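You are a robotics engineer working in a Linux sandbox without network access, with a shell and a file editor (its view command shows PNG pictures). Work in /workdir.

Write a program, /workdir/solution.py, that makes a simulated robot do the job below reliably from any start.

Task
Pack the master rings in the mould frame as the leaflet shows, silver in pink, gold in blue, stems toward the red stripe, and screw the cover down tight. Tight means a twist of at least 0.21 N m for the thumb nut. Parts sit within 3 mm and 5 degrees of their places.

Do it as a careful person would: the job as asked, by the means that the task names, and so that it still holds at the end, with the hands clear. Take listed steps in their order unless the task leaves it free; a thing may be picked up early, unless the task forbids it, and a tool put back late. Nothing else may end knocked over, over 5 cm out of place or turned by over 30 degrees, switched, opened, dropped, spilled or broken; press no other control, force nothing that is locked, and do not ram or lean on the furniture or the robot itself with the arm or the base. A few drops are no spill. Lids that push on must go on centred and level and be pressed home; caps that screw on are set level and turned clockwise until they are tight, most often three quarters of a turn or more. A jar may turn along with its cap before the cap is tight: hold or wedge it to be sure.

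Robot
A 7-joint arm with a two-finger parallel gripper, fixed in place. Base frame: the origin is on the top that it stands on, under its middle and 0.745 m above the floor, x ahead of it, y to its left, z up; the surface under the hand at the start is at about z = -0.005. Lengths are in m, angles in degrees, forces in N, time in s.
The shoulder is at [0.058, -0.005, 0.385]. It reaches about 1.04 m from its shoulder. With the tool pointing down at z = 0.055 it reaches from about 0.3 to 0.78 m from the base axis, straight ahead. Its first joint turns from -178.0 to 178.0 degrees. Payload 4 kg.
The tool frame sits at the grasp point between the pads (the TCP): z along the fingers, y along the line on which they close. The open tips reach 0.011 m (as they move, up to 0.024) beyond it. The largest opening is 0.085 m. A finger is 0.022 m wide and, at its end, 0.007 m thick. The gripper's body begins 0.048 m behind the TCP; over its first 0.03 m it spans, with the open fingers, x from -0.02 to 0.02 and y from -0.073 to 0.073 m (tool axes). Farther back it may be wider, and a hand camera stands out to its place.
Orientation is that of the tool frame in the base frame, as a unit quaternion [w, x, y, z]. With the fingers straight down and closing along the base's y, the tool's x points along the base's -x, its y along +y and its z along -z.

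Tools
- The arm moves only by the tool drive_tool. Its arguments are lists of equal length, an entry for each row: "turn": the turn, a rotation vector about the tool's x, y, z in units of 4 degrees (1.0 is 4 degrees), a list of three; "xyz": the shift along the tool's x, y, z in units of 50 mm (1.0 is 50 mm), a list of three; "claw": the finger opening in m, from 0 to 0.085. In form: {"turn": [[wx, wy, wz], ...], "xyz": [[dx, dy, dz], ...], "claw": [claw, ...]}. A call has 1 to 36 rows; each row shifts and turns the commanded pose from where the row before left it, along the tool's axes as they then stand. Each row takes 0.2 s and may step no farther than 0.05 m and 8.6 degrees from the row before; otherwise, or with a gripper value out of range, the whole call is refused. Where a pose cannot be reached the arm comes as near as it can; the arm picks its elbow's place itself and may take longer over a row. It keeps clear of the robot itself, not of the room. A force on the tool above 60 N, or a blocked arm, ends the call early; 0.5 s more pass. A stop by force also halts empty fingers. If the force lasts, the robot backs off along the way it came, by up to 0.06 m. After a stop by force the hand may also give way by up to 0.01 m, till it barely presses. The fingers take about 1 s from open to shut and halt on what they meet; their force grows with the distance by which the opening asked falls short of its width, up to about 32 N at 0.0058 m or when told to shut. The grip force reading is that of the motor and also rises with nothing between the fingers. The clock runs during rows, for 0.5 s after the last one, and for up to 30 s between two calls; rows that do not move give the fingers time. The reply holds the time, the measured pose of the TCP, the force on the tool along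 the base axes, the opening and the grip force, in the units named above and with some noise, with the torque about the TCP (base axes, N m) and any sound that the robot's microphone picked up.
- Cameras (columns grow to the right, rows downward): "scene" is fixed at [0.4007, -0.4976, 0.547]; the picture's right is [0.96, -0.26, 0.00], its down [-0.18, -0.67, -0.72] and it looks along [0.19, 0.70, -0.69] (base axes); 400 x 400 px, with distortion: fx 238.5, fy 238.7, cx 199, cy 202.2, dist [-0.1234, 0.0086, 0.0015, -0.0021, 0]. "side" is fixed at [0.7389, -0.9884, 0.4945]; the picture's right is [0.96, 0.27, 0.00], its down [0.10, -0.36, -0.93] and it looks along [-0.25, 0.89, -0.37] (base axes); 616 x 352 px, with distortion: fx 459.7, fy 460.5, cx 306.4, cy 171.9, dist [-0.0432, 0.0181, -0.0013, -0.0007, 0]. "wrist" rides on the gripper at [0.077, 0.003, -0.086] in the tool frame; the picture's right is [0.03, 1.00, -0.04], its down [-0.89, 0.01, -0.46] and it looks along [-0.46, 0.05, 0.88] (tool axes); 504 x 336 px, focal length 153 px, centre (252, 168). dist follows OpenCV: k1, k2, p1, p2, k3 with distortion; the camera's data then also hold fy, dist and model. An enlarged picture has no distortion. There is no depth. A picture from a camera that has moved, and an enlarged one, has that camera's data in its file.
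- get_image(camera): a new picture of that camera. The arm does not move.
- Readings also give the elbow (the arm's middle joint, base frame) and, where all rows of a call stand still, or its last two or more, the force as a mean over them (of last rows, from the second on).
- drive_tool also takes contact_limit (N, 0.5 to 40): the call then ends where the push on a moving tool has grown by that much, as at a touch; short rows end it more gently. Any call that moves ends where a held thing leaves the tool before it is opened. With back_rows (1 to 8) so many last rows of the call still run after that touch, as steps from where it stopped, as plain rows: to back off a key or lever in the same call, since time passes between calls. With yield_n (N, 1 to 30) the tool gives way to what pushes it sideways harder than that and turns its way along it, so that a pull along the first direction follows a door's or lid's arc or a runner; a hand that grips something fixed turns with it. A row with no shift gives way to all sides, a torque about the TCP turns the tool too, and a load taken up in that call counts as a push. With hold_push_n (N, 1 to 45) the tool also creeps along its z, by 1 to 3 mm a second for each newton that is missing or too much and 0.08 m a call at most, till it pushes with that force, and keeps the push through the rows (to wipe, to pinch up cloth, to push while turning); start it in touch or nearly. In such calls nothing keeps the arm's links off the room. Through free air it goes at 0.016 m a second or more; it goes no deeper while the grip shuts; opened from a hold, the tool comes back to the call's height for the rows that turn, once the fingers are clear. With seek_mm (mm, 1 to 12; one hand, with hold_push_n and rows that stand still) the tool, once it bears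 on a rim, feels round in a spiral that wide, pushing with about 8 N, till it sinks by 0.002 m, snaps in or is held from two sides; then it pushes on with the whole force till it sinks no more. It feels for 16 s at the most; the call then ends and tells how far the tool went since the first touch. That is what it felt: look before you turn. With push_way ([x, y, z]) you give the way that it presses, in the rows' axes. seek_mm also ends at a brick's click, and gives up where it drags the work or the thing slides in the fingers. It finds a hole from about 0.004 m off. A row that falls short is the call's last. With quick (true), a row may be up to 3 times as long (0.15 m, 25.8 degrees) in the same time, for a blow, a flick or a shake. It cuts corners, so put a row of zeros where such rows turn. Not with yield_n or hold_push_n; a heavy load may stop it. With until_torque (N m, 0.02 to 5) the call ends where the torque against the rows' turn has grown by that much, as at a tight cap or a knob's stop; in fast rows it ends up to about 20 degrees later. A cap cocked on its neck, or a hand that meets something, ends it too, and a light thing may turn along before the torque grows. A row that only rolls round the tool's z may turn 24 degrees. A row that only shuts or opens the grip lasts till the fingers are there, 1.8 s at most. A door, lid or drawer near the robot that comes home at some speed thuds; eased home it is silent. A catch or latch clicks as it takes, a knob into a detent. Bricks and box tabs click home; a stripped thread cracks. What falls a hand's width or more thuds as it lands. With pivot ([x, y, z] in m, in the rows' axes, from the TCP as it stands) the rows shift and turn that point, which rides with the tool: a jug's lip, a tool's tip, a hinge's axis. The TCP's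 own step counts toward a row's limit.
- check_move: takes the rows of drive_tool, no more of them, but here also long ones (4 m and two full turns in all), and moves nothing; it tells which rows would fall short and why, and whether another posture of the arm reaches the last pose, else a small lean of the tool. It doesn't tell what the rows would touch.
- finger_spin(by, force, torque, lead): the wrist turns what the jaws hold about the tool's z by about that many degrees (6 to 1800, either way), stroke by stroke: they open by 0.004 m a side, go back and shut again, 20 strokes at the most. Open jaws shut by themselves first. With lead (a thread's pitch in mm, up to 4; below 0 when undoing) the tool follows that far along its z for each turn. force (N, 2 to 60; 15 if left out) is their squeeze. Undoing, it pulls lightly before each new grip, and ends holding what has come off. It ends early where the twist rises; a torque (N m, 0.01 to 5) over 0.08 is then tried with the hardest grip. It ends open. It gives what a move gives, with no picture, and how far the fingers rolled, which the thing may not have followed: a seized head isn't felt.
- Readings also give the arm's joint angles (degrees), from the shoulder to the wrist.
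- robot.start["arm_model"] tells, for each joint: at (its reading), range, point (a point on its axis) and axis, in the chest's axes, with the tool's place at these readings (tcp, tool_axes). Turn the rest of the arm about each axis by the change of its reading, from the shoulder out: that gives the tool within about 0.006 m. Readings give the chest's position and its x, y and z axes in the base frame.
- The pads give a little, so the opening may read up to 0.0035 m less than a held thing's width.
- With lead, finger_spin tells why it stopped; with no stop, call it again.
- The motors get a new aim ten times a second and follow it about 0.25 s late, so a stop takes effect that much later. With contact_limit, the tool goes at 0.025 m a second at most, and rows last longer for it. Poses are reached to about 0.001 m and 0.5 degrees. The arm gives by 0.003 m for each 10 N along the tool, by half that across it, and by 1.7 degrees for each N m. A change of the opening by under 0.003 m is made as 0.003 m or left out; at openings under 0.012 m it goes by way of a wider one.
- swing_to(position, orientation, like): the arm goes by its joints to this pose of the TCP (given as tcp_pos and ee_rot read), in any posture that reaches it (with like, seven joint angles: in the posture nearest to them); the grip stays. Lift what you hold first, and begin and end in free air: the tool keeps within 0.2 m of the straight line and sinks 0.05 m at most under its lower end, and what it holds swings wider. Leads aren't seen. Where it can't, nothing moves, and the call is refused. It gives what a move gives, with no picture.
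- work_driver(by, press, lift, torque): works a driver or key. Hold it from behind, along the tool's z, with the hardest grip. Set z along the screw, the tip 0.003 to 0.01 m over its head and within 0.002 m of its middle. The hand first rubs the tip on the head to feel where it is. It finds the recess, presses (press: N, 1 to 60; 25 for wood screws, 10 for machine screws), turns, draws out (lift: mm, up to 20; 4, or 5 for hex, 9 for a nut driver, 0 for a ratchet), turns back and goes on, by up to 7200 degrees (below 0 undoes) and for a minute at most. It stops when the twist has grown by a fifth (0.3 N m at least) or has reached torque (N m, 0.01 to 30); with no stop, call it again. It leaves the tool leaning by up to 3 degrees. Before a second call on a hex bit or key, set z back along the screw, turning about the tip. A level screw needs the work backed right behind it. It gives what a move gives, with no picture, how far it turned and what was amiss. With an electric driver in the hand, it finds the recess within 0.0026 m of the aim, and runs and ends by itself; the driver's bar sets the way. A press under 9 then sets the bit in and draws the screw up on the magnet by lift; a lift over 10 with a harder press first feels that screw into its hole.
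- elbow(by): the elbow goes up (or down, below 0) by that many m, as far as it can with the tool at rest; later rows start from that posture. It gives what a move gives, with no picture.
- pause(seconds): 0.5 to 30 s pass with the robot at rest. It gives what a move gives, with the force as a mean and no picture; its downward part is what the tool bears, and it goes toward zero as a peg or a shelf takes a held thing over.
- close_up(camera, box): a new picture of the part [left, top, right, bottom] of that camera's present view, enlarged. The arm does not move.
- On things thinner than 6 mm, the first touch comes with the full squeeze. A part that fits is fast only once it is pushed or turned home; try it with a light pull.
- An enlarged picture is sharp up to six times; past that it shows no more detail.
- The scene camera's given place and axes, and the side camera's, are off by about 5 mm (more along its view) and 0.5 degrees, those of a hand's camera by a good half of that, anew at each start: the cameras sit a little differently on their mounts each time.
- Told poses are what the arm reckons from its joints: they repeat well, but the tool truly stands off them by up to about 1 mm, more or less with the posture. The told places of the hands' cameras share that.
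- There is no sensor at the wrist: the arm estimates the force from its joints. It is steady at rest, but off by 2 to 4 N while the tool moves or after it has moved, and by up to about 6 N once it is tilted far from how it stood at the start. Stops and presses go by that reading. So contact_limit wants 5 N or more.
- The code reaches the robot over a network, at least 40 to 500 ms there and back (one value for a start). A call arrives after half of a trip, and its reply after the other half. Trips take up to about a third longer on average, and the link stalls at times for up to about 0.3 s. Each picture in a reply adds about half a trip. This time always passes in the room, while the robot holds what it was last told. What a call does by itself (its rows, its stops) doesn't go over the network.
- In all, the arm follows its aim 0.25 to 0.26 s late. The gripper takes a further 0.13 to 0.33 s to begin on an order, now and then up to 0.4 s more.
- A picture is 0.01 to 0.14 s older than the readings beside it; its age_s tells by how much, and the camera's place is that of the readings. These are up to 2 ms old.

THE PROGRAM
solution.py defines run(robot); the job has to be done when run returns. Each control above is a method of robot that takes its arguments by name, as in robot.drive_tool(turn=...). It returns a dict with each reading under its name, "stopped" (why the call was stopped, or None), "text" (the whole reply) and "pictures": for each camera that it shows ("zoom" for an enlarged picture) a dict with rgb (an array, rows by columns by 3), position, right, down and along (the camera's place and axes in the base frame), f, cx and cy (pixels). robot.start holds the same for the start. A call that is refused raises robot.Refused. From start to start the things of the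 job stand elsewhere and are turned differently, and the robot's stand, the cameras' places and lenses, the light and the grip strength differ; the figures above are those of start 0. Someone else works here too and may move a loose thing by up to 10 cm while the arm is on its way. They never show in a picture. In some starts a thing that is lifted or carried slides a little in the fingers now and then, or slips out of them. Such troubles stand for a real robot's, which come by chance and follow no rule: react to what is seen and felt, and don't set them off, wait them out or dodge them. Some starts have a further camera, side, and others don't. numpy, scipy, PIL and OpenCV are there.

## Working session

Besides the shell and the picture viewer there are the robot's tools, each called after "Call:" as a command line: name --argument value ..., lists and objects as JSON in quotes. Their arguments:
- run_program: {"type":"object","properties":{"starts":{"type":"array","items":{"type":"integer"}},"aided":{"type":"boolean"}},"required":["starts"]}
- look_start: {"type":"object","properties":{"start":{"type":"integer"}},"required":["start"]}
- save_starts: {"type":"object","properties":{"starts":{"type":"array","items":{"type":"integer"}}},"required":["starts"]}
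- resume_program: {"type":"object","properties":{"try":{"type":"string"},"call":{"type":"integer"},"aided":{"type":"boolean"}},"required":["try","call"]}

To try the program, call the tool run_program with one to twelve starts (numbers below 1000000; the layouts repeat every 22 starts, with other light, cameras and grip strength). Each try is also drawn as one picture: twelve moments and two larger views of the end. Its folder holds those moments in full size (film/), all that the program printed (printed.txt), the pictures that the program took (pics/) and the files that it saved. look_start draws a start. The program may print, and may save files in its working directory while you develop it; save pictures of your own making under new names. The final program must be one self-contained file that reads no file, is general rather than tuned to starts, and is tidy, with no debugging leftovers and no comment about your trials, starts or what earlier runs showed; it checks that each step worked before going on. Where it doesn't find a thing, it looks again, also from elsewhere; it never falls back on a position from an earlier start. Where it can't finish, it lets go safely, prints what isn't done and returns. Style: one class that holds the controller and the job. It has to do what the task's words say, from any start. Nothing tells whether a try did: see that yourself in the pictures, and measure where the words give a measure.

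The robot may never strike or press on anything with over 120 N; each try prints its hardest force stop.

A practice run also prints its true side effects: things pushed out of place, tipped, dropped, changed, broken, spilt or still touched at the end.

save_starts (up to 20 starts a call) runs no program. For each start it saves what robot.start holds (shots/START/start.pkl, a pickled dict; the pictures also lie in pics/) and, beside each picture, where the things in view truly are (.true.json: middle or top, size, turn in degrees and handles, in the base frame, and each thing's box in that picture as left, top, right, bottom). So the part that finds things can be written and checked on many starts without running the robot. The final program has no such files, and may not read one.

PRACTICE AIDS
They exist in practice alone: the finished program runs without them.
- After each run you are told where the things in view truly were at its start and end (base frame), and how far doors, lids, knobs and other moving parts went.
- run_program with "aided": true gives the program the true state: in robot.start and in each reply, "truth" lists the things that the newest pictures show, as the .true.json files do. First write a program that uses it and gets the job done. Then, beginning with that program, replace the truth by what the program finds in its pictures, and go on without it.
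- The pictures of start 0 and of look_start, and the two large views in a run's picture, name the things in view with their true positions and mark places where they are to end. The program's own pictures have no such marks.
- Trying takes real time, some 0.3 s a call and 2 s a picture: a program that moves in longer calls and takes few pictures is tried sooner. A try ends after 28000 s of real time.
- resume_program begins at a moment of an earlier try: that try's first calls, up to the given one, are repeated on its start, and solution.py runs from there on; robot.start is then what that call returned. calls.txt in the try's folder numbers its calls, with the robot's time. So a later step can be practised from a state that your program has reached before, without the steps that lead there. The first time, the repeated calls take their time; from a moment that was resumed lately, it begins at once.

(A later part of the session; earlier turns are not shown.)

```bash
cd /workdir && ls -la . src dev tools data tmp | head -120
```

```text
.:
total 56
drwxr-xr-x 11 agent agent 4096 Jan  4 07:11 .
drwxr-xr-x 22 root  root  4096 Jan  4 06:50 ..
drwxr-xr-x  2 agent agent 4096 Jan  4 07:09 data
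drwxr-xr-x  2 agent agent 4096 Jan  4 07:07 dev
drwxr-xr-x  2 agent agent 4096 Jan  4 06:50 pics
drwxr-xr-x 25 agent agent 4096 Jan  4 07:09 runs
drwxr-xr-x 42 agent agent 4096 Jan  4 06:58 shots
-rw-r--r--  1 agent agent 5274 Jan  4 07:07 solution.py
drwxr-xr-x  2 agent agent 4096 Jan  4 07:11 src
drwxr-xr-x  3 agent agent 4096 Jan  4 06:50 start0
drwxr-xr-x  2 agent agent 4096 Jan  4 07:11 tmp
drwxr-xr-x  2 agent agent 4096 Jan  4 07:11 tools

data:
total 480884
drwxr-xr-x  2 agent agent     4096 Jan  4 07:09 .
drwxr-xr-x 11 agent agent     4096 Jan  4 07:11 ..
-rw-r--r--  1 agent agent 24618738 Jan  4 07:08 survey22.pkl
-rw-r--r--  1 agent agent 24618731 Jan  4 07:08 survey23.pkl
-rw-r--r--  1 agent agent 24618743 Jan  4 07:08 survey24.pkl
-rw-r--r--  1 agent agent 24619989 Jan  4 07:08 survey25.pkl
-rw-r--r--  1 agent agent 24618729 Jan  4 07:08 survey26.pkl
-rw-r--r--  1 agent agent 24618740 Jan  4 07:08 survey27.pkl
-rw-r--r--  1 agent agent 24618489 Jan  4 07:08 survey28.pkl
-rw-r--r--  1 agent agent 24618657 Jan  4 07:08 survey29.pkl
-rw-r--r--  1 agent agent 24608946 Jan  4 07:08 survey30.pkl
-rw-r--r--  1 agent agent 24618651 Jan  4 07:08 survey31.pkl
-rw-r--r--  1 agent agent 24618743 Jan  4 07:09 survey32.pkl
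-rw-r--r--  1 agent agent 24618651 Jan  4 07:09 survey33.pkl
-rw-r--r--  1 agent agent 24618652 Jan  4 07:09 survey34.pkl
-rw-r--r--  1 agent agent 24618407 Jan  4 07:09 survey35.pkl
-rw-r--r--  1 agent agent 24618286 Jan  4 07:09 survey36.pkl
-rw-r--r--  1 agent agent 24622980 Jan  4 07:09 survey37.pkl
-rw-r--r--  1 agent agent 24618660 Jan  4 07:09 survey38.pkl
-rw-r--r--  1 agent agent 24618521 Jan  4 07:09 survey39.pkl
-rw-r--r--  1 agent agent 24618661 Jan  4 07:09 survey40.pkl
-rw-r--r--  1 agent agent 24618730 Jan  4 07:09 survey41.pkl

dev:
total 28
drwxr-xr-x  2 agent agent 4096 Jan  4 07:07 .
drwxr-xr-x 11 agent agent 4096 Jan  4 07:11 ..
-rw-r--r--  1 agent agent 4610 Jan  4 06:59 base.py
-rw-r--r--  1 agent agent 1867 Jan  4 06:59 e1.py
-rw-r--r--  1 agent agent 2952 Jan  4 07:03 e2.py
-rw-r--r--  1 agent agent  664 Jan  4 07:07 e3.py

src:
total 36
drwxr-xr-x  2 agent agent  4096 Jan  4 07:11 .
drwxr-xr-x 11 agent agent  4096 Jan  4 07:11 ..
-rw-r--r--  1 agent agent  2919 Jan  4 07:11 00_head.py
-rw-r--r--  1 agent agent  6003 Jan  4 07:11 10_shapes.py
-rw-r--r--  1 agent agent 13401 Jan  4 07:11 20_vision.py

tmp:
total 1232
drwxr-xr-x  2 agent agent   4096 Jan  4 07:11 .
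drwxr-xr-x 11 agent agent   4096 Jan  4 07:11 ..
-rw-r--r--  1 agent agent    196 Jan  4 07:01 D0.pkl
-rw-r--r--  1 agent agent 595607 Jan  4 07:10 a.png
-rw-r--r--  1 agent agent 634169 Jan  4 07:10 b.png
-rw-r--r--  1 agent agent   1140 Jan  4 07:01 m1.py
-rw-r--r--  1 agent agent   2963 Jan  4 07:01 m2.py
-rw-r--r--  1 agent agent   1299 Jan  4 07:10 m3.py
-rw-r--r--  1 agent agent   1194 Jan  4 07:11 t1.py

tools:
total 32
drwxr-xr-x  2 agent agent 4096 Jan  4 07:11 .
drwxr-xr-x 11 agent agent 4096 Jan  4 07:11 ..
-rw-r--r--  1 agent agent 2977 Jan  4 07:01 geo.py
-rw-r--r--  1 agent agent 1468 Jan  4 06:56 maps.py
-rw-r--r--  1 agent agent  697 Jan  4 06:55 mont.py
-rw-r--r--  1 agent agent 1683 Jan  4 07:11 off.py
-rw-r--r--  1 agent agent  924 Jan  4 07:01 sh.py
-rw-r--r--  1 agent agent  279 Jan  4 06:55 truth.py
```

```bash
cd /workdir && cat src/00_head.py src/10_shapes.py
```

```text
"""Packs two master rings in a double mould frame and screws the cover down."""
import itertools
from types import SimpleNamespace

import cv2
import numpy as np
from scipy import fft, ndimage
from scipy.spatial.transform import Rotation

MM = 1e-3
X, Y, Z = np.eye(3)

# The parts' proportions in mm; their common scale is measured on the base.
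# A part's origin is the middle of its top face, and its -y faces the stripe.
SIZE = {
    "base": (184.0, 120.0, 13.0),
    "frame": (170.4, 92.9, 18.4),
    "cover": (170.4, 92.9, 4.6),
    "bed": (44.6, 69.8, 11.5),
    "pad": (44.5, 69.7, 6.6),
    "ring": (22.0, 22.0, 6.0),
    "pin": (7.4, 7.4, 38.6),
    "nut": (28.2, 28.2, 14.5),
    "block": (166.0, 43.0, 15.5),
}
STUD_X, STUD_HEIGHT, PIN_Y, HOLE_DEPTH = 75.6, 41.0, 36.9, 7.4
WINDOW_X, WINDOW = 31.5, (45.7, 70.9)
RECESS_Y, RECESS, RECESS_DEPTH, STEM = 11.5, 23.7, 6.0, 38.7
KNOB, KNOB_HEIGHT = 23.0, 21.5

# The robot's own measures in m.
OPEN = 0.085
WRIST = 0.3095
STAND = (((-0.095, -0.125, 0.06), (0.118, 0.214, 0.1)),
         ((0.015, -0.045, 0.1), (0.105, 0.045, 0.3)))


class Job:
    """The controller and the job."""

    class Trouble(Exception):
        """A step did not work out."""

    # ------------------------------------------------------------ geometry

    @staticmethod
    def turn(axis, degrees):
        pose = np.eye(4)
        pose[:3, :3] = cv2.Rodrigues(np.radians(degrees) * np.asarray(axis, float))[0]
        return pose

    @staticmethod
    def shift(x, y, z):
        pose = np.eye(4)
        pose[:3, 3] = x, y, z
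        return pose

    @classmethod
    def motion(cls, step):
        """The pose for a shift in mm and a rotation vector in degrees."""
        return cls.shift(*np.multiply(step[:3], MM)) @ cls.turn(step[3:6], 1.0)

    @staticmethod
    def apply(pose, points):
        return np.asarray(points) @ pose[:3, :3].T + pose[:3, 3]

    @staticmethod
    def inverse(pose):
        out = np.eye(4)
        out[:3, :3] = pose[:3, :3].T
        out[:3, 3] = -pose[:3, 3] @ pose[:3, :3]
        return out

    @staticmethod
    def rotation_vector(pose):
        return Rotation.from_matrix(pose[:3, :3]).as_rotvec(degrees=True)

    @staticmethod
    def bearing(vector):
        return np.degrees(np.arctan2(vector[1], vector[0]))

    @staticmethod
    def wrap(degrees):
        return (degrees + 180.0) % 360.0 - 180.0

    @classmethod
    def difference(cls, first, second):
        """The distance in m and the angle in degrees between two poses."""
        step = cls.inverse(first) @ second
        return np.linalg.norm(step[:3, 3]), np.linalg.norm(cls.rotation_vector(step))

    @classmethod
    def box(cls, pose, low, high):
        """A box as its inverse pose and its half sizes."""
        low, high = np.asarray(low, float), np.asarray(high, float)
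        return cls.inverse(pose @ cls.shift(*(low + high) / 2)), np.abs(high - low) / 2

    # -------------------------------------------------------------- shapes

    @staticmethod
    def line(start, end, count):
        """Edge samples, each a point and its tangent."""
        start, along = np.asarray(start, float), np.subtract(end, start)
        steps = (np.arange(count)[:, None] + 0.5) / count
        return np.hstack([start + steps * along,
                          np.tile(along / np.linalg.norm(along), (count, 1))])

    @staticmethod
    def circle(x, y, z, diameter, count, middle=0.0, span=360.0):
        angle = np.radians(middle + span * ((np.arange(count) + 0.5) / count - 0.5))
        cos, sin, zero = np.cos(angle), np.sin(angle), np.zeros(count)
        return np.column_stack([x + diameter / 2 * cos, y + diameter / 2 * sin, z + zero,
                                -sin, cos, zero])

    @classmethod
    def rectangle(cls, x, y, width, length, pitch):
        corners = [np.array([x + i * width / 2, y + j * length / 2, 0.0])
                   for i, j in ((1, -1), (1, 1), (-1, 1), (-1, -1), (1, -1))]
        return np.vstack([cls.line(a, b, max(2, int(np.linalg.norm(b - a) / pitch)))
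                          for a, b in zip(corners, corners[1:])])

    @classmethod
    def rod(cls, start, end, diameter, count, eye):
        """The two sides of a rod as seen from the eye."""
        side = np.cross(np.subtract(end, start), eye - start)
        side *= diameter / 2 / (np.linalg.norm(side) + 1e-9)
        return np.vstack([cls.line(start + s * side, end + s * side, count) for s in (1, -1)])

    def edges(self, kind, eye):
        """Groups of edge samples that a part shows to an eye, in mm in its own frame."""
        width, length, height = SIZE[kind]
        circle, rectangle = self.circle, self.rectangle
        facing = self.bearing(eye)
        if kind == "base":
            return [rectangle(0, 0, width, length, 6), rectangle(0, -54.3, 175.5, 8.2, 5),
                    np.vstack([circle(0, s * PIN_Y, 0, 8.1, 14) for s in (1, -1)]),
                    np.vstack([circle(s * STUD_X, 0, STUD_HEIGHT, 6.1, 12) for s in (1, -1)])]
        if kind in ("frame", "cover"):
            holes = [circle(s * STUD_X, 0, 0, 9.2, 12) for s in (1, -1)]
            holes += [circle(0, s * PIN_Y, 0, 8.1, 12) for s in (1, -1)]
            groups = [rectangle(0, 0, width, length, 6), np.vstack(holes)]
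            if kind == "cover":
                return groups + [circle(0, 0, KNOB_HEIGHT, KNOB, 20, facing + 180, 170)]
            return groups + [rectangle(s * WINDOW_X, 0, *WINDOW, 5) for s in (1, -1)]
        if kind == "bed":
            groove = [self.line((x, -31.2, 0), (x, -1, 0), 12) for x in (2.15, -2.15)]
            return [rectangle(0, 0, width, length, 3), np.vstack(groove),
                    circle(0, RECESS_Y, 0, RECESS, 36, 90, 330)]
        if kind == "ring":
            return [np.vstack([circle(0, 0, -1.0, 21.8, 30, facing + 180, 200),
                               circle(0, 0, -0.8, 17.4, 24, facing, 200)]),
                    self.rod((0, -13, -3), (0, -STEM, -3), 2.6, 14, eye),
                    self.line((-0.8, -STEM, -3), (0.8, -STEM, -3), 3)]
        if kind == "nut":
            return [circle(0, 0, 0, width, 48), circle(0, 0, 0, 8.0, 24)]
        if kind == "pin":
            return [circle(0, 0, 0, 5.7, 20),
                    self.rod((0, 0, -2), (0, 0, 2 - height), width, 16, eye)]
        return [rectangle(0, 0, width, length, 3 if kind == "pad" else 5)]

    def boxes(self, kind, pose):
        """The boxes that fill a part."""
        x, y, height = np.divide(SIZE[kind], (2, 2, 1))
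        spans = [((-x, -y, -height), (x, y, 0))]
        if kind == "base":
            spans += [((s * STUD_X - 4, -4, 0), (s * STUD_X + 4, 4, STUD_HEIGHT))
                      for s in (1, -1)]
        elif kind == "cover":
            spans.append(((-KNOB / 2, -KNOB / 2, 0), (KNOB / 2, KNOB / 2, KNOB_HEIGHT)))
        elif kind == "ring":
            spans.append(((-1.3, -STEM, -4.3), (1.3, -y, -1.7)))
        elif kind == "frame":
            inner, outer = WINDOW_X - WINDOW[0] / 2, WINDOW_X + WINDOW[0] / 2
            spans = [((-inner, -y, -height), (inner, y, 0))]
            for s in (1, -1):
                spans += [((s * outer, -y, -height), (s * x, y, 0)),
                          ((-x, s * WINDOW[1] / 2, -height), (x, s * y, 0))]
        return [self.box(pose, *np.multiply(span, self.unit)) for span in spans]

    @staticmethod
    def tip(gap):
        """How far the finger tips reach beyond the TCP at an opening."""
        return min(0.024, np.sqrt(0.05715 ** 2 - (gap / 2 - 0.0055) ** 2) - 0.03256)

    @classmethod
    def hand_spans(cls, gap):
        """The hand as boxes in the tool frame; the first four are the fingers' ends."""
        y, tip = gap / 2, cls.tip(gap)
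        finger = [((-0.011, y, tip - 0.038), (0.011, y + 0.0075, tip)),
                  ((-0.009, y + 0.007, tip - 0.04), (0.009, y + 0.016, tip - 0.006)),
                  ((-0.02, y * 0.6, tip - 0.065), (0.02, y + 0.03, tip - 0.039))]
        spans = [np.multiply(span, (1, s, 1)) for span in finger for s in (1, -1)]
        reach = 0.062 + y / 4
        return spans + [((-0.02, -reach, -0.095), (0.02, reach, tip - 0.06)),
                        ((-0.04, -0.04, -0.15), (0.04, 0.04, -0.07)),
                        ((-0.068, -0.025, -0.13), (-0.04, 0.025, -0.08)),
                        ((-0.045, -0.045, -0.34), (0.045, 0.045, -0.15)),
                        ((0.04, -0.048, -0.175), (0.085, 0.048, -0.13)),
                        ((0.04, -0.028, -0.13), (0.1, 0.028, -0.075))]

    def scenery(self, without=()):
        """The boxes of the stand and of every known thing that is not in the hand."""
        boxes = [self.box(np.eye(4), *span) for span in STAND] + self.rests
        for part in self.parts:
            if part is not self.held and not any(part is other for other in without):
                boxes += self.boxes(part.kind, part.pose)
        return boxes
```

```bash
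cd /workdir && cat src/20_vision.py
```

```text
    # -------------------------------------------------------------- vision

    @staticmethod
    def camera_pose(picture):
        pose = np.eye(4)
        axes = np.column_stack([picture["right"], picture["down"], picture["along"]])
        pose[:3, :3] = Rotation.from_matrix(axes).as_matrix()
        pose[:3, 3] = picture["position"]
        return pose

    def develop(self, picture):
        """Turns a picture of the wrist camera into a view to measure in."""
        rgb = np.asarray(picture["rgb"], np.float32)
        tone = np.sqrt(cv2.GaussianBlur(rgb, (0, 0), 0.8) + 4.0)
        noise = np.median(np.linalg.norm(tone[:, 2:] - tone[:, :-2], axis=2)) / 2
        return SimpleNamespace(rgb=rgb, tone=tone, noise=max(noise, 0.04), f=picture["f"],
                               centre=np.array([picture["cx"], picture["cy"]]),
                               size=np.array(rgb.shape[1::-1]), gap=self.gap,
                               told=self.camera_pose(picture))

    def eye(self, view):
        return view.told @ self.correction

    def tool_in(self, view):
        return view.told @ self.inverse(self.mount)

    def project(self, view, points, eye=None):
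        local = self.apply(self.inverse(self.eye(view) if eye is None else eye), points)
        return local[..., :2] / np.maximum(local[..., 2:], 1e-3) * view.f + view.centre

    def homography(self, view, corner, height, pitch):
        """Maps the cells of a level grid to a view's pixels."""
        grid = np.array([[pitch, 0, corner[0]], [0, pitch, corner[1]], [0, 0, height], [0, 0, 1]])
        lens = np.array([[view.f, 0, view.centre[0]], [0, view.f, view.centre[1]], [0, 0, 1]])
        return lens @ self.inverse(self.eye(view))[:3] @ grid

    def blockers(self, view, part=None):
        """The boxes that may stand between the camera and a part."""
        tool = self.tool_in(view)
        boxes = [self.box(tool, *span) for span in self.hand_spans(view.gap)[:8]]
        if self.held is not None and self.held is not part:
            boxes += self.boxes(self.held.kind, tool @ self.grip)
        return boxes + self.scenery([part])

    def visible(self, view, points, boxes):
        pixels = self.project(view, points)
        seen = np.all((pixels > 3) & (pixels < view.size - 4), axis=1)
        eye = self.eye(view)[:3, 3]
        end = 1 - 2 * MM / np.linalg.norm(points - eye, axis=1)
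        for inverse, half in boxes:
            start = self.apply(inverse, eye)
            ray = self.apply(inverse, points) - start + 1e-12
            near = (-np.sign(ray) * (half + 0.7 * MM) - start) / ray
            far = (np.sign(ray) * (half + 0.7 * MM) - start) / ray
            seen &= np.maximum(near.max(axis=1), 0) >= np.minimum(far.min(axis=1), end)
        return seen

    @staticmethod
    def sample(image, pixels):
        pixels = pixels.astype(np.float32)
        return cv2.remap(image, pixels[..., 0], pixels[..., 1], cv2.INTER_LINEAR,
                         borderMode=cv2.BORDER_REPLICATE)

    def match_edges(self, view, kind, pose, boxes, reach):
        """Pairs each visible edge sample with the likeliest edge within reach pixels."""
        groups = self.edges(kind, self.apply(self.inverse(pose), self.eye(view)[:3, 3]) / self.unit)
        model = np.vstack(groups)
        points = self.apply(pose, model[:, :3] * self.unit)
        pixels = self.project(view, points)
        tangent = self.project(view, points + 1e-4 * model[:, 3:] @ pose[:3, :3].T) - pixels
        tangent /= np.linalg.norm(tangent, axis=1, keepdims=True) + 1e-12
        normal = tangent[:, ::-1] * (-1, 1)
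        steps = np.arange(-reach - 1, reach + 1.01, 0.5)
        across = pixels[:, None] + steps[:, None] * normal[:, None]
        left, middle, right = (self.sample(view.tone, across + s * tangent[:, None])
                               for s in (-1, 0, 1))
        profile = (left + middle + right) / 3
        slope = np.linalg.norm(profile[:, 2:] - profile[:, :-2], axis=2)
        askew = np.linalg.norm(right - left, axis=2)[:, 2:-2] / 2
        before, here, after = slope[:, :-2], slope[:, 1:-1], slope[:, 2:]
        peak = (here >= before) & (here > after) & (here > 2.2 * view.noise) & (here > 1.7 * askew)
        offset = steps[2:-2] + 0.25 * (before - after) / np.minimum(before - 2 * here + after, -1e-6)
        offset = np.where(peak, offset, 1e3)
        rank = np.sqrt(here) * np.exp(-(offset / reach) ** 2)
        rows, best = np.arange(len(model)), rank.argmax(axis=1)
        seen = self.visible(view, points, boxes)
        return SimpleNamespace(
            model=model[:, :3], normal=normal, seen=seen, miss=np.abs(offset).min(axis=1),
            target=pixels + offset[rows, best][:, None] * normal,
            weight=seen * peak[rows, best] * np.minimum(1, here[rows, best] / (8 * view.noise)),
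            group=np.repeat(np.arange(len(groups)), [len(group) for group in groups]))

    def fit(self, views, kind, pose, freedom, part=None, reaches=(6, 4, 3, 2, 2), pivot=None,
            calibrate=False):
        """Moves a part's model onto its edges in the views, and returns its pose.

        freedom holds the expected shifts (mm) and turns (degrees) along the axes of
        pivot. With calibrate, the scale and the camera's mounting are fitted too.
        """
        pivot = pose if pivot is None else pivot
        inner, unit, correction = self.inverse(pivot) @ pose, self.unit, self.correction
        spread = np.r_[freedom, np.multiply((0.05, 4, 4, 4, 0.5, 0.5, 0.5), calibrate)]
        free = np.flatnonzero(spread)
        boxes = [self.blockers(view, part) for view in views]

        def unpack(state):
            return (pivot @ self.motion(state[:6]) @ inner, unit * (1 + state[6]),
                    correction @ self.motion(state[7:]))

        def misses(state):
            place, scale, mounting = unpack(state)
            return np.concatenate([
                ((self.project(view, self.apply(place, match.model * scale), view.told @ mounting)
                  - match.target) * match.normal).sum(axis=1)
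                for view, match in zip(views, matches)])

        state = np.zeros(13)
        for reach in reaches:
            matches = [self.match_edges(view, kind, pose, blocking, reach)
                       for view, blocking in zip(views, boxes)]
            trust = np.concatenate([match.weight for match in matches])
            error = misses(state)
            slopes = np.column_stack([
                (misses(state + 1e-3 * spread * (np.arange(13) == i)) - error) / 1e-3
                for i in free])
            for _ in range(4):
                weighted = slopes.T * trust / (1 + (error / (0.3 * reach)) ** 2)
                step = -np.linalg.solve(weighted @ slopes + np.eye(len(free)),
                                        weighted @ error + state[free] / spread[free])
                state[free] += step * spread[free]
                error = error + slopes @ step
            pose, self.unit, self.correction = unpack(state)
        return pose

    def support(self, view, kind, pose, part=None):
        """For each group of a part's edges: the share found in the view, or nan if hidden."""
        match = self.match_edges(view, kind, pose, self.blockers(view, part), 3)
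        depth = self.apply(self.inverse(self.eye(view)), pose[:3, 3])[2]
        found = match.miss < np.clip(0.45 * MM * view.f / depth, 1.0, 2.0)
        shares = []
        for index in range(match.group.max() + 1):
            group = match.group == index
            seen = match.seen & group
            shares.append(found[seen].mean() if seen.sum() > 0.25 * group.sum() else np.nan)
        return np.array(shares)

    def colour(self, view, pose, points):
        pixels = self.project(view, self.apply(pose, np.asarray(points)[:, :3] * self.unit))
        return self.sample(view.rgb, pixels[None])[0] + 1.0

    def tint(self, view, kind, pose):
        """The log ratios red to green and blue to green of a rubber part or a ring."""
        if kind == "ring":
            points = np.vstack([self.line((0, -14, -2), (0, -36, -2), 30),
                                self.circle(0, 0, 0, 19.7, 50)])
            colours = self.colour(view, pose, points)
            colours = colours[np.argsort(colours.sum(axis=1))[20:]]
        else:
            colours = self.colour(view, pose, self.rectangle(0, 0, 34, 58, 4))
        return np.median(np.log(colours[:, (0, 2)] / colours[:, 1:2]), axis=0)

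    def rubber_colour(self, view, pose):
        red, blue = self.tint(view, "pad", pose)
        if red < -0.12 and blue - red > 0.3:
            return "blue"
        if 0.15 < red < 0.95 and blue > -0.05 - 0.35 * red:
            return "pink"
        return None

    def likeness(self, view, kind, pose, part=None):
        """How well a view shows a part of this kind at this pose, from 0 to 1."""
        shares = self.support(view, kind, pose, part)
        if kind in ("base", "ring"):
            shares = shares[:2]
        if np.isnan(shares).sum() * 2 > len(shares) or (part is None and np.isnan(shares).any()):
            return 0.0
        score = (np.nanmean(shares) + np.nanmin(shares)) / 2
        if kind == "pad" and np.nan_to_num(self.support(view, "bed", pose, part)[1:]).mean() > 0.5:
            return 0.0
        if kind == "base" and part is None:
            stripe, plate = (np.median(self.colour(view, pose, self.line((-80, y, 0), (80, y, 0), 30)),
                                       axis=0) for y in (-54.3, -20))
            if stripe[0] / stripe[1] < 1.4 * plate[0] / plate[1]:
                return 0.0
        return score

    def templates(self, kind, pitch, cells):
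        """The spectra of a part's top edges at all its turns, as doubled-angle fields."""
        key = kind, pitch, cells, round(self.unit, 5)
        if key not in self.spectra:
            model = np.vstack(self.edges(kind, 1e4 * Z))
            model = model[(np.abs(model[:, 2]) < 3.5) & (model[:, 5] == 0)]
            points = (model[:, 0] + 1j * model[:, 1]) * self.unit / pitch
            field = (model[:, 3] + 1j * model[:, 4]) ** 2 / len(model)
            span = {"nut": 0, "pin": 0, "base": 360, "bed": 360, "ring": 360}.get(kind, 180)
            count = max(1, int(np.radians(span) * np.abs(points).max() / 2.5))
            self.spectra = {key: []}
            for yaw in np.arange(count) * span / count:
                spin = np.exp(1j * np.radians(yaw))
                image = np.zeros((cells, cells), np.complex64)
                at = np.round(points * spin)
                np.add.at(image, (at.imag.astype(int), at.real.astype(int)), -field * spin ** 2)
                self.spectra[key].append((yaw, np.conj(fft.fft2(image))))
        return self.spectra[key]

    def detect(self, view, kind, centre, radius, part=None, most=3):
        """Finds parts of a kind whose top is near the height of centre, within radius of it.

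        Returns (likeness, pose) pairs, the best first.
        """
        fine = np.linalg.norm(self.eye(view)[:3, 3] - centre) / view.f < 0.8 * MM and radius < 0.17
        pitch = {"pin": 0.4, "ring": 0.7 if fine else 1.0, "nut": 1.0, "bed": 1.5,
                 "pad": 1.5}.get(kind, 2.0) * MM
        extent = max(SIZE[kind][:2]) / 2 if kind != "ring" else STEM
        cells = fft.next_fast_len(int(2 * (radius + extent * self.unit) / pitch))
        corner = np.asarray(centre[:2]) - pitch * cells / 2
        mapping = self.homography(view, corner, centre[2], pitch)
        flags = cv2.INTER_LINEAR | cv2.WARP_INVERSE_MAP
        shrink = pitch * view.f / np.linalg.norm(self.eye(view)[:3, 3] - centre)
        tone = cv2.GaussianBlur(view.tone, (0, 0), max(0.1, 0.5 * shrink))
        flat = cv2.warpPerspective(tone, mapping, (cells, cells), flags=flags,
                                   borderValue=(np.nan,) * 3)
        down, across = np.nan_to_num(np.gradient(flat, axis=(0, 1)))
        field = ((across + 1j * down) ** 2).sum(axis=2)
        power = cv2.GaussianBlur(np.abs(field), (0, 0), 1.5)
        field /= (np.abs(field) + power) / 2 + (3 * view.noise) ** 2
        spectrum = fft.fft2(ndimage.gaussian_filter(field, 0.7).astype(np.complex64))
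        best, yaws = np.zeros((2, cells, cells), np.float32)
        for yaw, template in self.templates(kind, pitch, cells):
            score = fft.ifft2(spectrum * template).real
            yaws[score > best] = yaw
            best = np.maximum(best, score)
        apart = 2 * int(0.4 * min(SIZE[kind][:2]) * self.unit / pitch) + 1
        rows, columns = np.nonzero((best == ndimage.maximum_filter(best, apart)) & (best > 0.25))
        inside = np.hypot(rows - cells / 2, columns - cells / 2) * pitch <= radius
        rows, columns = rows[inside], columns[inside]
        found = []
        for i in np.argsort(-best[rows, columns])[:most]:
            x, y = corner + pitch * np.array([columns[i], rows[i]])
            pose = self.shift(x, y, centre[2]) @ self.turn(Z, yaws[rows[i], columns[i]])
            rise = 0 if kind in ("pin", "ring") else 15 if kind == "base" and not part else 3
            reach = max(3.0, round(2 * shrink))
            pose = self.fit([view], kind, pose, (9, 9, rise, 0, 0, 9), part, (reach, 3, 2))
            found.append((self.likeness(view, kind, pose, part), pose))
        return sorted(found, key=lambda hit: -hit[0])
```

```bash
cd /workdir && cat dev/base.py dev/e3.py; cat tools/off.py tools/sh.py tmp/t1.py
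```

```text
import pickle, time
import numpy as np, cv2
from scipy.spatial.transform import Rotation as Rot
from scipy.optimize import least_squares

def rot(axis, deg): return Rot.from_rotvec(np.radians(deg)*np.asarray(axis,float)).as_matrix()
def pose(R,p):
    T=np.eye(4); T[:3,:3]=R; T[:3,3]=p; return T
X,Y,Z=np.eye(3)
def down(cam_az):
    "tool down, tool x (camera side) toward azimuth"
    return rot(Z,cam_az)@np.diag([1.,-1,-1])
class Base:
    def __init__(s, robot):
        s.r=robot; st=robot.start; m=st['arm_model']
        C=np.array(st['chest axes']).T; c=np.array(st['chest position'])
        s.q0=np.array(m['at']); s.lim=np.array(m['range'])
        s.pts=np.array(m['point'])@C.T+c; s.ax=np.array(m['axis'])@C.T; s.ax/=np.linalg.norm(s.ax,axis=1)[:,None]
        s.T0=pose(Rot.from_matrix(C@np.array(m['tool_axes']).T).as_matrix(), C@np.array(m['tcp'])+c)
        s.log=[]; s.shots=[]
        s.take(st)
        w=st['pictures']['wrist']; s.f=w['f']
        s.cam=np.linalg.inv(s.T)@pose(np.array([w['right'],w['down'],w['along']]).T,w['position'])
    def take(s,r):
        s.last=r
        if 'tcp_pos' in r:
            w,x,y,z=r['ee_rot']; s.T=pose(Rot.from_quat([x,y,z,w]).as_matrix(),r['tcp_pos']); s.q=np.array(r['joint angles']); s.gap=r['finger_gap']
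        return r
    def fk(s,q):
        T=np.eye(4); P=[];A=[]
        for i in range(7):
            P.append(T[:3,:3]@s.pts[i]+T[:3,3]); A.append(T[:3,:3]@s.ax[i])
            R=rot(s.ax[i],q[i]-s.q0[i]); T=T@pose(R,s.pts[i]-R@s.pts[i])
        return T@s.T0,np.array(P),np.array(A)
    def ik(s,G,seed=None,mar=2):
        p=G[:3,3]-0.31*G[:3,2]
        best=None
        seeds=[seed] if seed is not None else [[np.degrees(np.arctan2(p[1],p[0]-.06)),40,0,80,0,60,a] for a in (0,-120,120)]
        for q in seeds:
            q=np.array(q,float)
            for it in range(60):
                T,P,A=s.fk(q)
                e=np.r_[G[:3,3]-T[:3,3],0.3*Rot.from_matrix(G[:3,:3]@T[:3,:3].T).as_rotvec()]
                if np.linalg.norm(e)<2e-4: return q
                J=np.vstack([np.cross(A,T[:3,3]-P).T,0.3*A.T])*np.array([1,1,.2,1,1,1,1])
                d=np.degrees(J.T@np.linalg.solve(J@J.T+1e-5*np.eye(6),e))*np.array([1,1,.2,1,1,1,1])
                q=np.clip(q+d*min(1,25/np.abs(d).max()),s.lim[:,0]+mar,s.lim[:,1]-mar)
        return None
    def swing(s,G,q=None):
        if q is None: q=s.ik(G)
        if q is None: print('no ik',G[:3,3]); return False
        x,y,z,w=Rot.from_matrix(G[:3,:3]).as_quat()
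        try: r=s.take(s.r.swing_to(position=G[:3,3].tolist(),orientation=[w,x,y,z],like=q.tolist()))
        except s.r.Refused as e: print('refused',e); return False
        print('swing t',r['time'],'err',np.round((s.T[:3,3]-G[:3,3])*1e3,1),np.round(np.degrees(Rot.from_matrix(s.T[:3,:3]@G[:3,:3].T).as_rotvec()),2),'q',s.q,'like',q.round(0),'fk err',np.round((s.fk(s.q)[0][:3,3]-s.T[:3,3])*1e3,1),r['stopped'],r['ft_force'])
        s.cmd=G.copy()
        return True
    def rows(s,G,claw,step=0.04,ang=8):
        D=np.linalg.inv(s.cmd)@G; rv=Rot.from_matrix(D[:3,:3]).as_rotvec()
        n=int(max(1,np.ceil(np.linalg.norm(D[:3,3])/step),np.ceil(np.degrees(np.linalg.norm(rv))/ang)))
        return dict(turn=[(np.degrees(rv)/n/4).tolist()]*n,xyz=[(Rot.from_rotvec(-rv*i/n).apply(D[:3,3])/n/0.05).tolist() for i in range(n)],claw=[claw]*n)
    def line(s,G,claw,step=0.04,**kw):
        r=s.take(s.r.drive_tool(**s.rows(G,claw,step),**kw)); s.cmd=G.copy()
        print('line t',r['time'],'err',np.round((s.T[:3,3]-G[:3,3])*1e3,1),np.round(np.degrees(Rot.from_matrix(s.T[:3,:3]@G[:3,:3].T).as_rotvec()),2),'q',s.q,r['stopped'],r['ft_force'],r['finger_gap'],r['finger_force'],list(r['pictures']))
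        return r
    def shot(s,tag,p=None,size=None,box=None):
        if p is not None:
            C=np.linalg.inv(s.T@s.cam); v=C[:3,:3]@np.array(p)+C[:3,3]; u=s.f*v[:2]/v[2]+[252,168]
            h=float(np.clip(s.f*size/v[2]/2,28,168)); w=1.5*h
            u=np.clip(u,[w,h],[504-w,336-h]); box=[u[0]-w,u[1]-h,u[0]+w,u[1]+h]
        if box is None: r=s.r.get_image(camera='wrist'); pic=r['pictures']['wrist']
        else: r=s.r.close_up(camera='wrist',box=[int(round(b)) for b in box]); pic=r['pictures']['zoom']
        s.shots.append(dict(tag=tag,T=s.T.copy(),q=s.q,gap=s.gap,pic=pic,box=box,truth=r.get('truth')))
        return r
    def view(s,p,dist,az,pitch=0):
        "camera dist above p, tool x toward az; pitch leans tool z toward +x"
        R=down(az)@rot(Y,pitch)
        return pose(R,np.array(p)+[0,0,dist]-R@s.cam[:3,3])
    def dump(s): pickle.dump(s.shots,open('shots.pkl','wb'))
def run(robot):
    np.set_printoptions(suppress=True)
    import builtins, io, contextlib
    s=Base(robot); t0=time.time()
    s.cmd=s.T.copy()
    with contextlib.redirect_stdout(io.StringIO()) as out:
        G=s.T.copy(); G[2,3]=0.45; s.line(G,0.085)
        for az in range(-105,106,15):
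            R=down(az+90); c=np.array([.06,0,.58])+rot(Z,az)@[.38,0,0]
            s.swing(pose(R,c-R@s.cam[:3,3]))
            s.shot('wide')
            for r in (.32,.72):
                s.shot('zoom',np.array([.06,0,0])+rot(Z,az)@[r,-0.03,0],0.4)
    open('log.txt','w').write(out.getvalue())
    s.shots[0]['start']=robot.start
    s.dump(); print(time.time()-t0)
import sys,glob,pickle,time; sys.path.insert(0,'/workdir/tools')
import numpy as np, cv2
from sh import grid
np.set_printoptions(suppress=True,precision=3,linewidth=180)
ns={}; exec(compile(''.join(open(f).read() for f in sorted(glob.glob('/workdir/src/*.py'))),'sol','exec'),ns); globals().update({k:v for k,v in ns.items() if not k.startswith('__')})
def blank(S):
    j=Job.__new__(Job); j.unit=1e-3; j.correction=np.eye(4); j.parts=[]; j.rests=[]; j.held=None; j.spectra={}; j.gap=.085
    j.mount=j.inverse(S[0]['T'])@j.camera_pose(S[0]['pic']); return j
def dev(j,s):
    j.gap=s['gap']; return j.develop(s['pic'])
def overlay(j,v,kind,pose,im=None,part=None,sc=1):
    if im is None: im=cv2.resize(v.rgb.astype(np.uint8),None,fx=sc,fy=sc,interpolation=cv2.INTER_CUBIC)
    m=j.match_edges(v,kind,pose,j.blockers(v,part),3)
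    for u,s,d in zip(j.project(v,j.apply(pose,m.model*j.unit)),m.seen,m.miss):
        if abs(u).max()<2000: cv2.circle(im,tuple((((u+.5)*sc-.5)*16).astype(int)),9,((0,255,0) if d<1.3 else (255,0,0)) if s else (0,0,255),-1,cv2.LINE_AA,4)
    return im
NAME={'base':'mould clamp base','frame':'double mould frame','cover':'cover plate','bed':'rubber bed','pad':'rubber pad','ring':'master ring','pin':'guide pin','nut':'thumb nut','block':'pin block'}
def truths(S):
    out=[]
    for t in S[0]['start']['truth']+[t for s in S for t in s['truth']]:
        if not any(o['name']==t['name'] and np.allclose(o['centre'],t['centre'],atol=.004) for o in out): out.append(t)
    return out
def txy(t):
    c=np.array(t['centre'][:2])
    if t['name']=='master ring': a=np.radians(t['yaw']); c=c+np.array([-np.sin(a),np.cos(a)])*t['size'][1]*.279
    return c
import pickle,sys,numpy as np,cv2
def grid(ims,cols,out,scale=1,labels=None):
    ims=[cv2.resize(np.ascontiguousarray(i),None,fx=scale,fy=scale,interpolation=cv2.INTER_AREA if scale<1 else cv2.INTER_CUBIC) for i in ims]
    h=max(i.shape[0] for i in ims); w=max(i.shape[1] for i in ims); rows=-(-len(ims)//cols)
    M=np.zeros((rows*h,cols*w,3),np.uint8)
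    for k,i in enumerate(ims):
        y,x=k//cols*h,k%cols*w; M[y:y+i.shape[0],x:x+i.shape[1]]=i if i.ndim==3 else i[...,None]
        cv2.putText(M,str(labels[k] if labels else k),(x+3,y+14),0,0.45,(0,255,255),1,cv2.LINE_AA)
    cv2.imwrite(out,M[...,::-1])
if __name__=='__main__':
    S=pickle.load(open(sys.argv[1],'rb')); idx=[int(a) for a in sys.argv[4:]]
    if not idx: print([(i,s['tag']) for i,s in enumerate(S)])
    else: grid([S[i]['pic']['rgb'] for i in idx],int(sys.argv[2]),'/workdir/tmp/a.png',float(sys.argv[3]),[f"{i} {S[i]['tag']}" for i in idx])
import sys; sys.path.insert(0,'/workdir/tools')
from off import *
from multiprocessing import Pool
cv2.setNumThreads(1)
def one(n):
    S=pickle.load(open(f'/workdir/data/survey{n}.pkl','rb')); j=blank(S); T=truths(S)
    V=[dev(j,s) for s in S if s['tag']=='zoom']; z0=T[0]['foot_top_z'][0]; out=f'{n} noise {V[14].noise:.2f}'; t0=time.time()
    for kind,h in (('base',13),('frame',18.4),('cover',4.6),('bed',11.5),('pad',19),('ring',26),('nut',14.5),('block',15.5)):
        j.unit=T[0]['size'][0]/184 if kind!='base' else 1e-3
        tr=[txy(t) for t in T if t['name']==NAME[kind]]; good=[[] for t in tr]; bad=[0]
        for v in V:
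            e=j.eye(v); d=e[:3,:3]@np.r_[(v.size/2-v.centre)/v.f,1]; z=z0+h*j.unit; c=e[:3,3]+d*(z-e[2,3])/d[2]
            for sc,p in j.detect(v,kind,c,.28):
                dd=[np.linalg.norm(p[:2,3]-t) for t in tr]
                if dd and min(dd)<.015: good[int(np.argmin(dd))].append(sc)
                else: bad.append(sc)
        out+=f' | {kind} '+' '.join(f'{max(g+[0]):.2f}x{sum(x>.6 for x in g)}' for g in good)+f' ({max(bad):.2f})'
    return out+f' {time.time()-t0:.0f}s'
with Pool(2) as p:
    for o in p.imap(one,range(22,42)): print(o)
```

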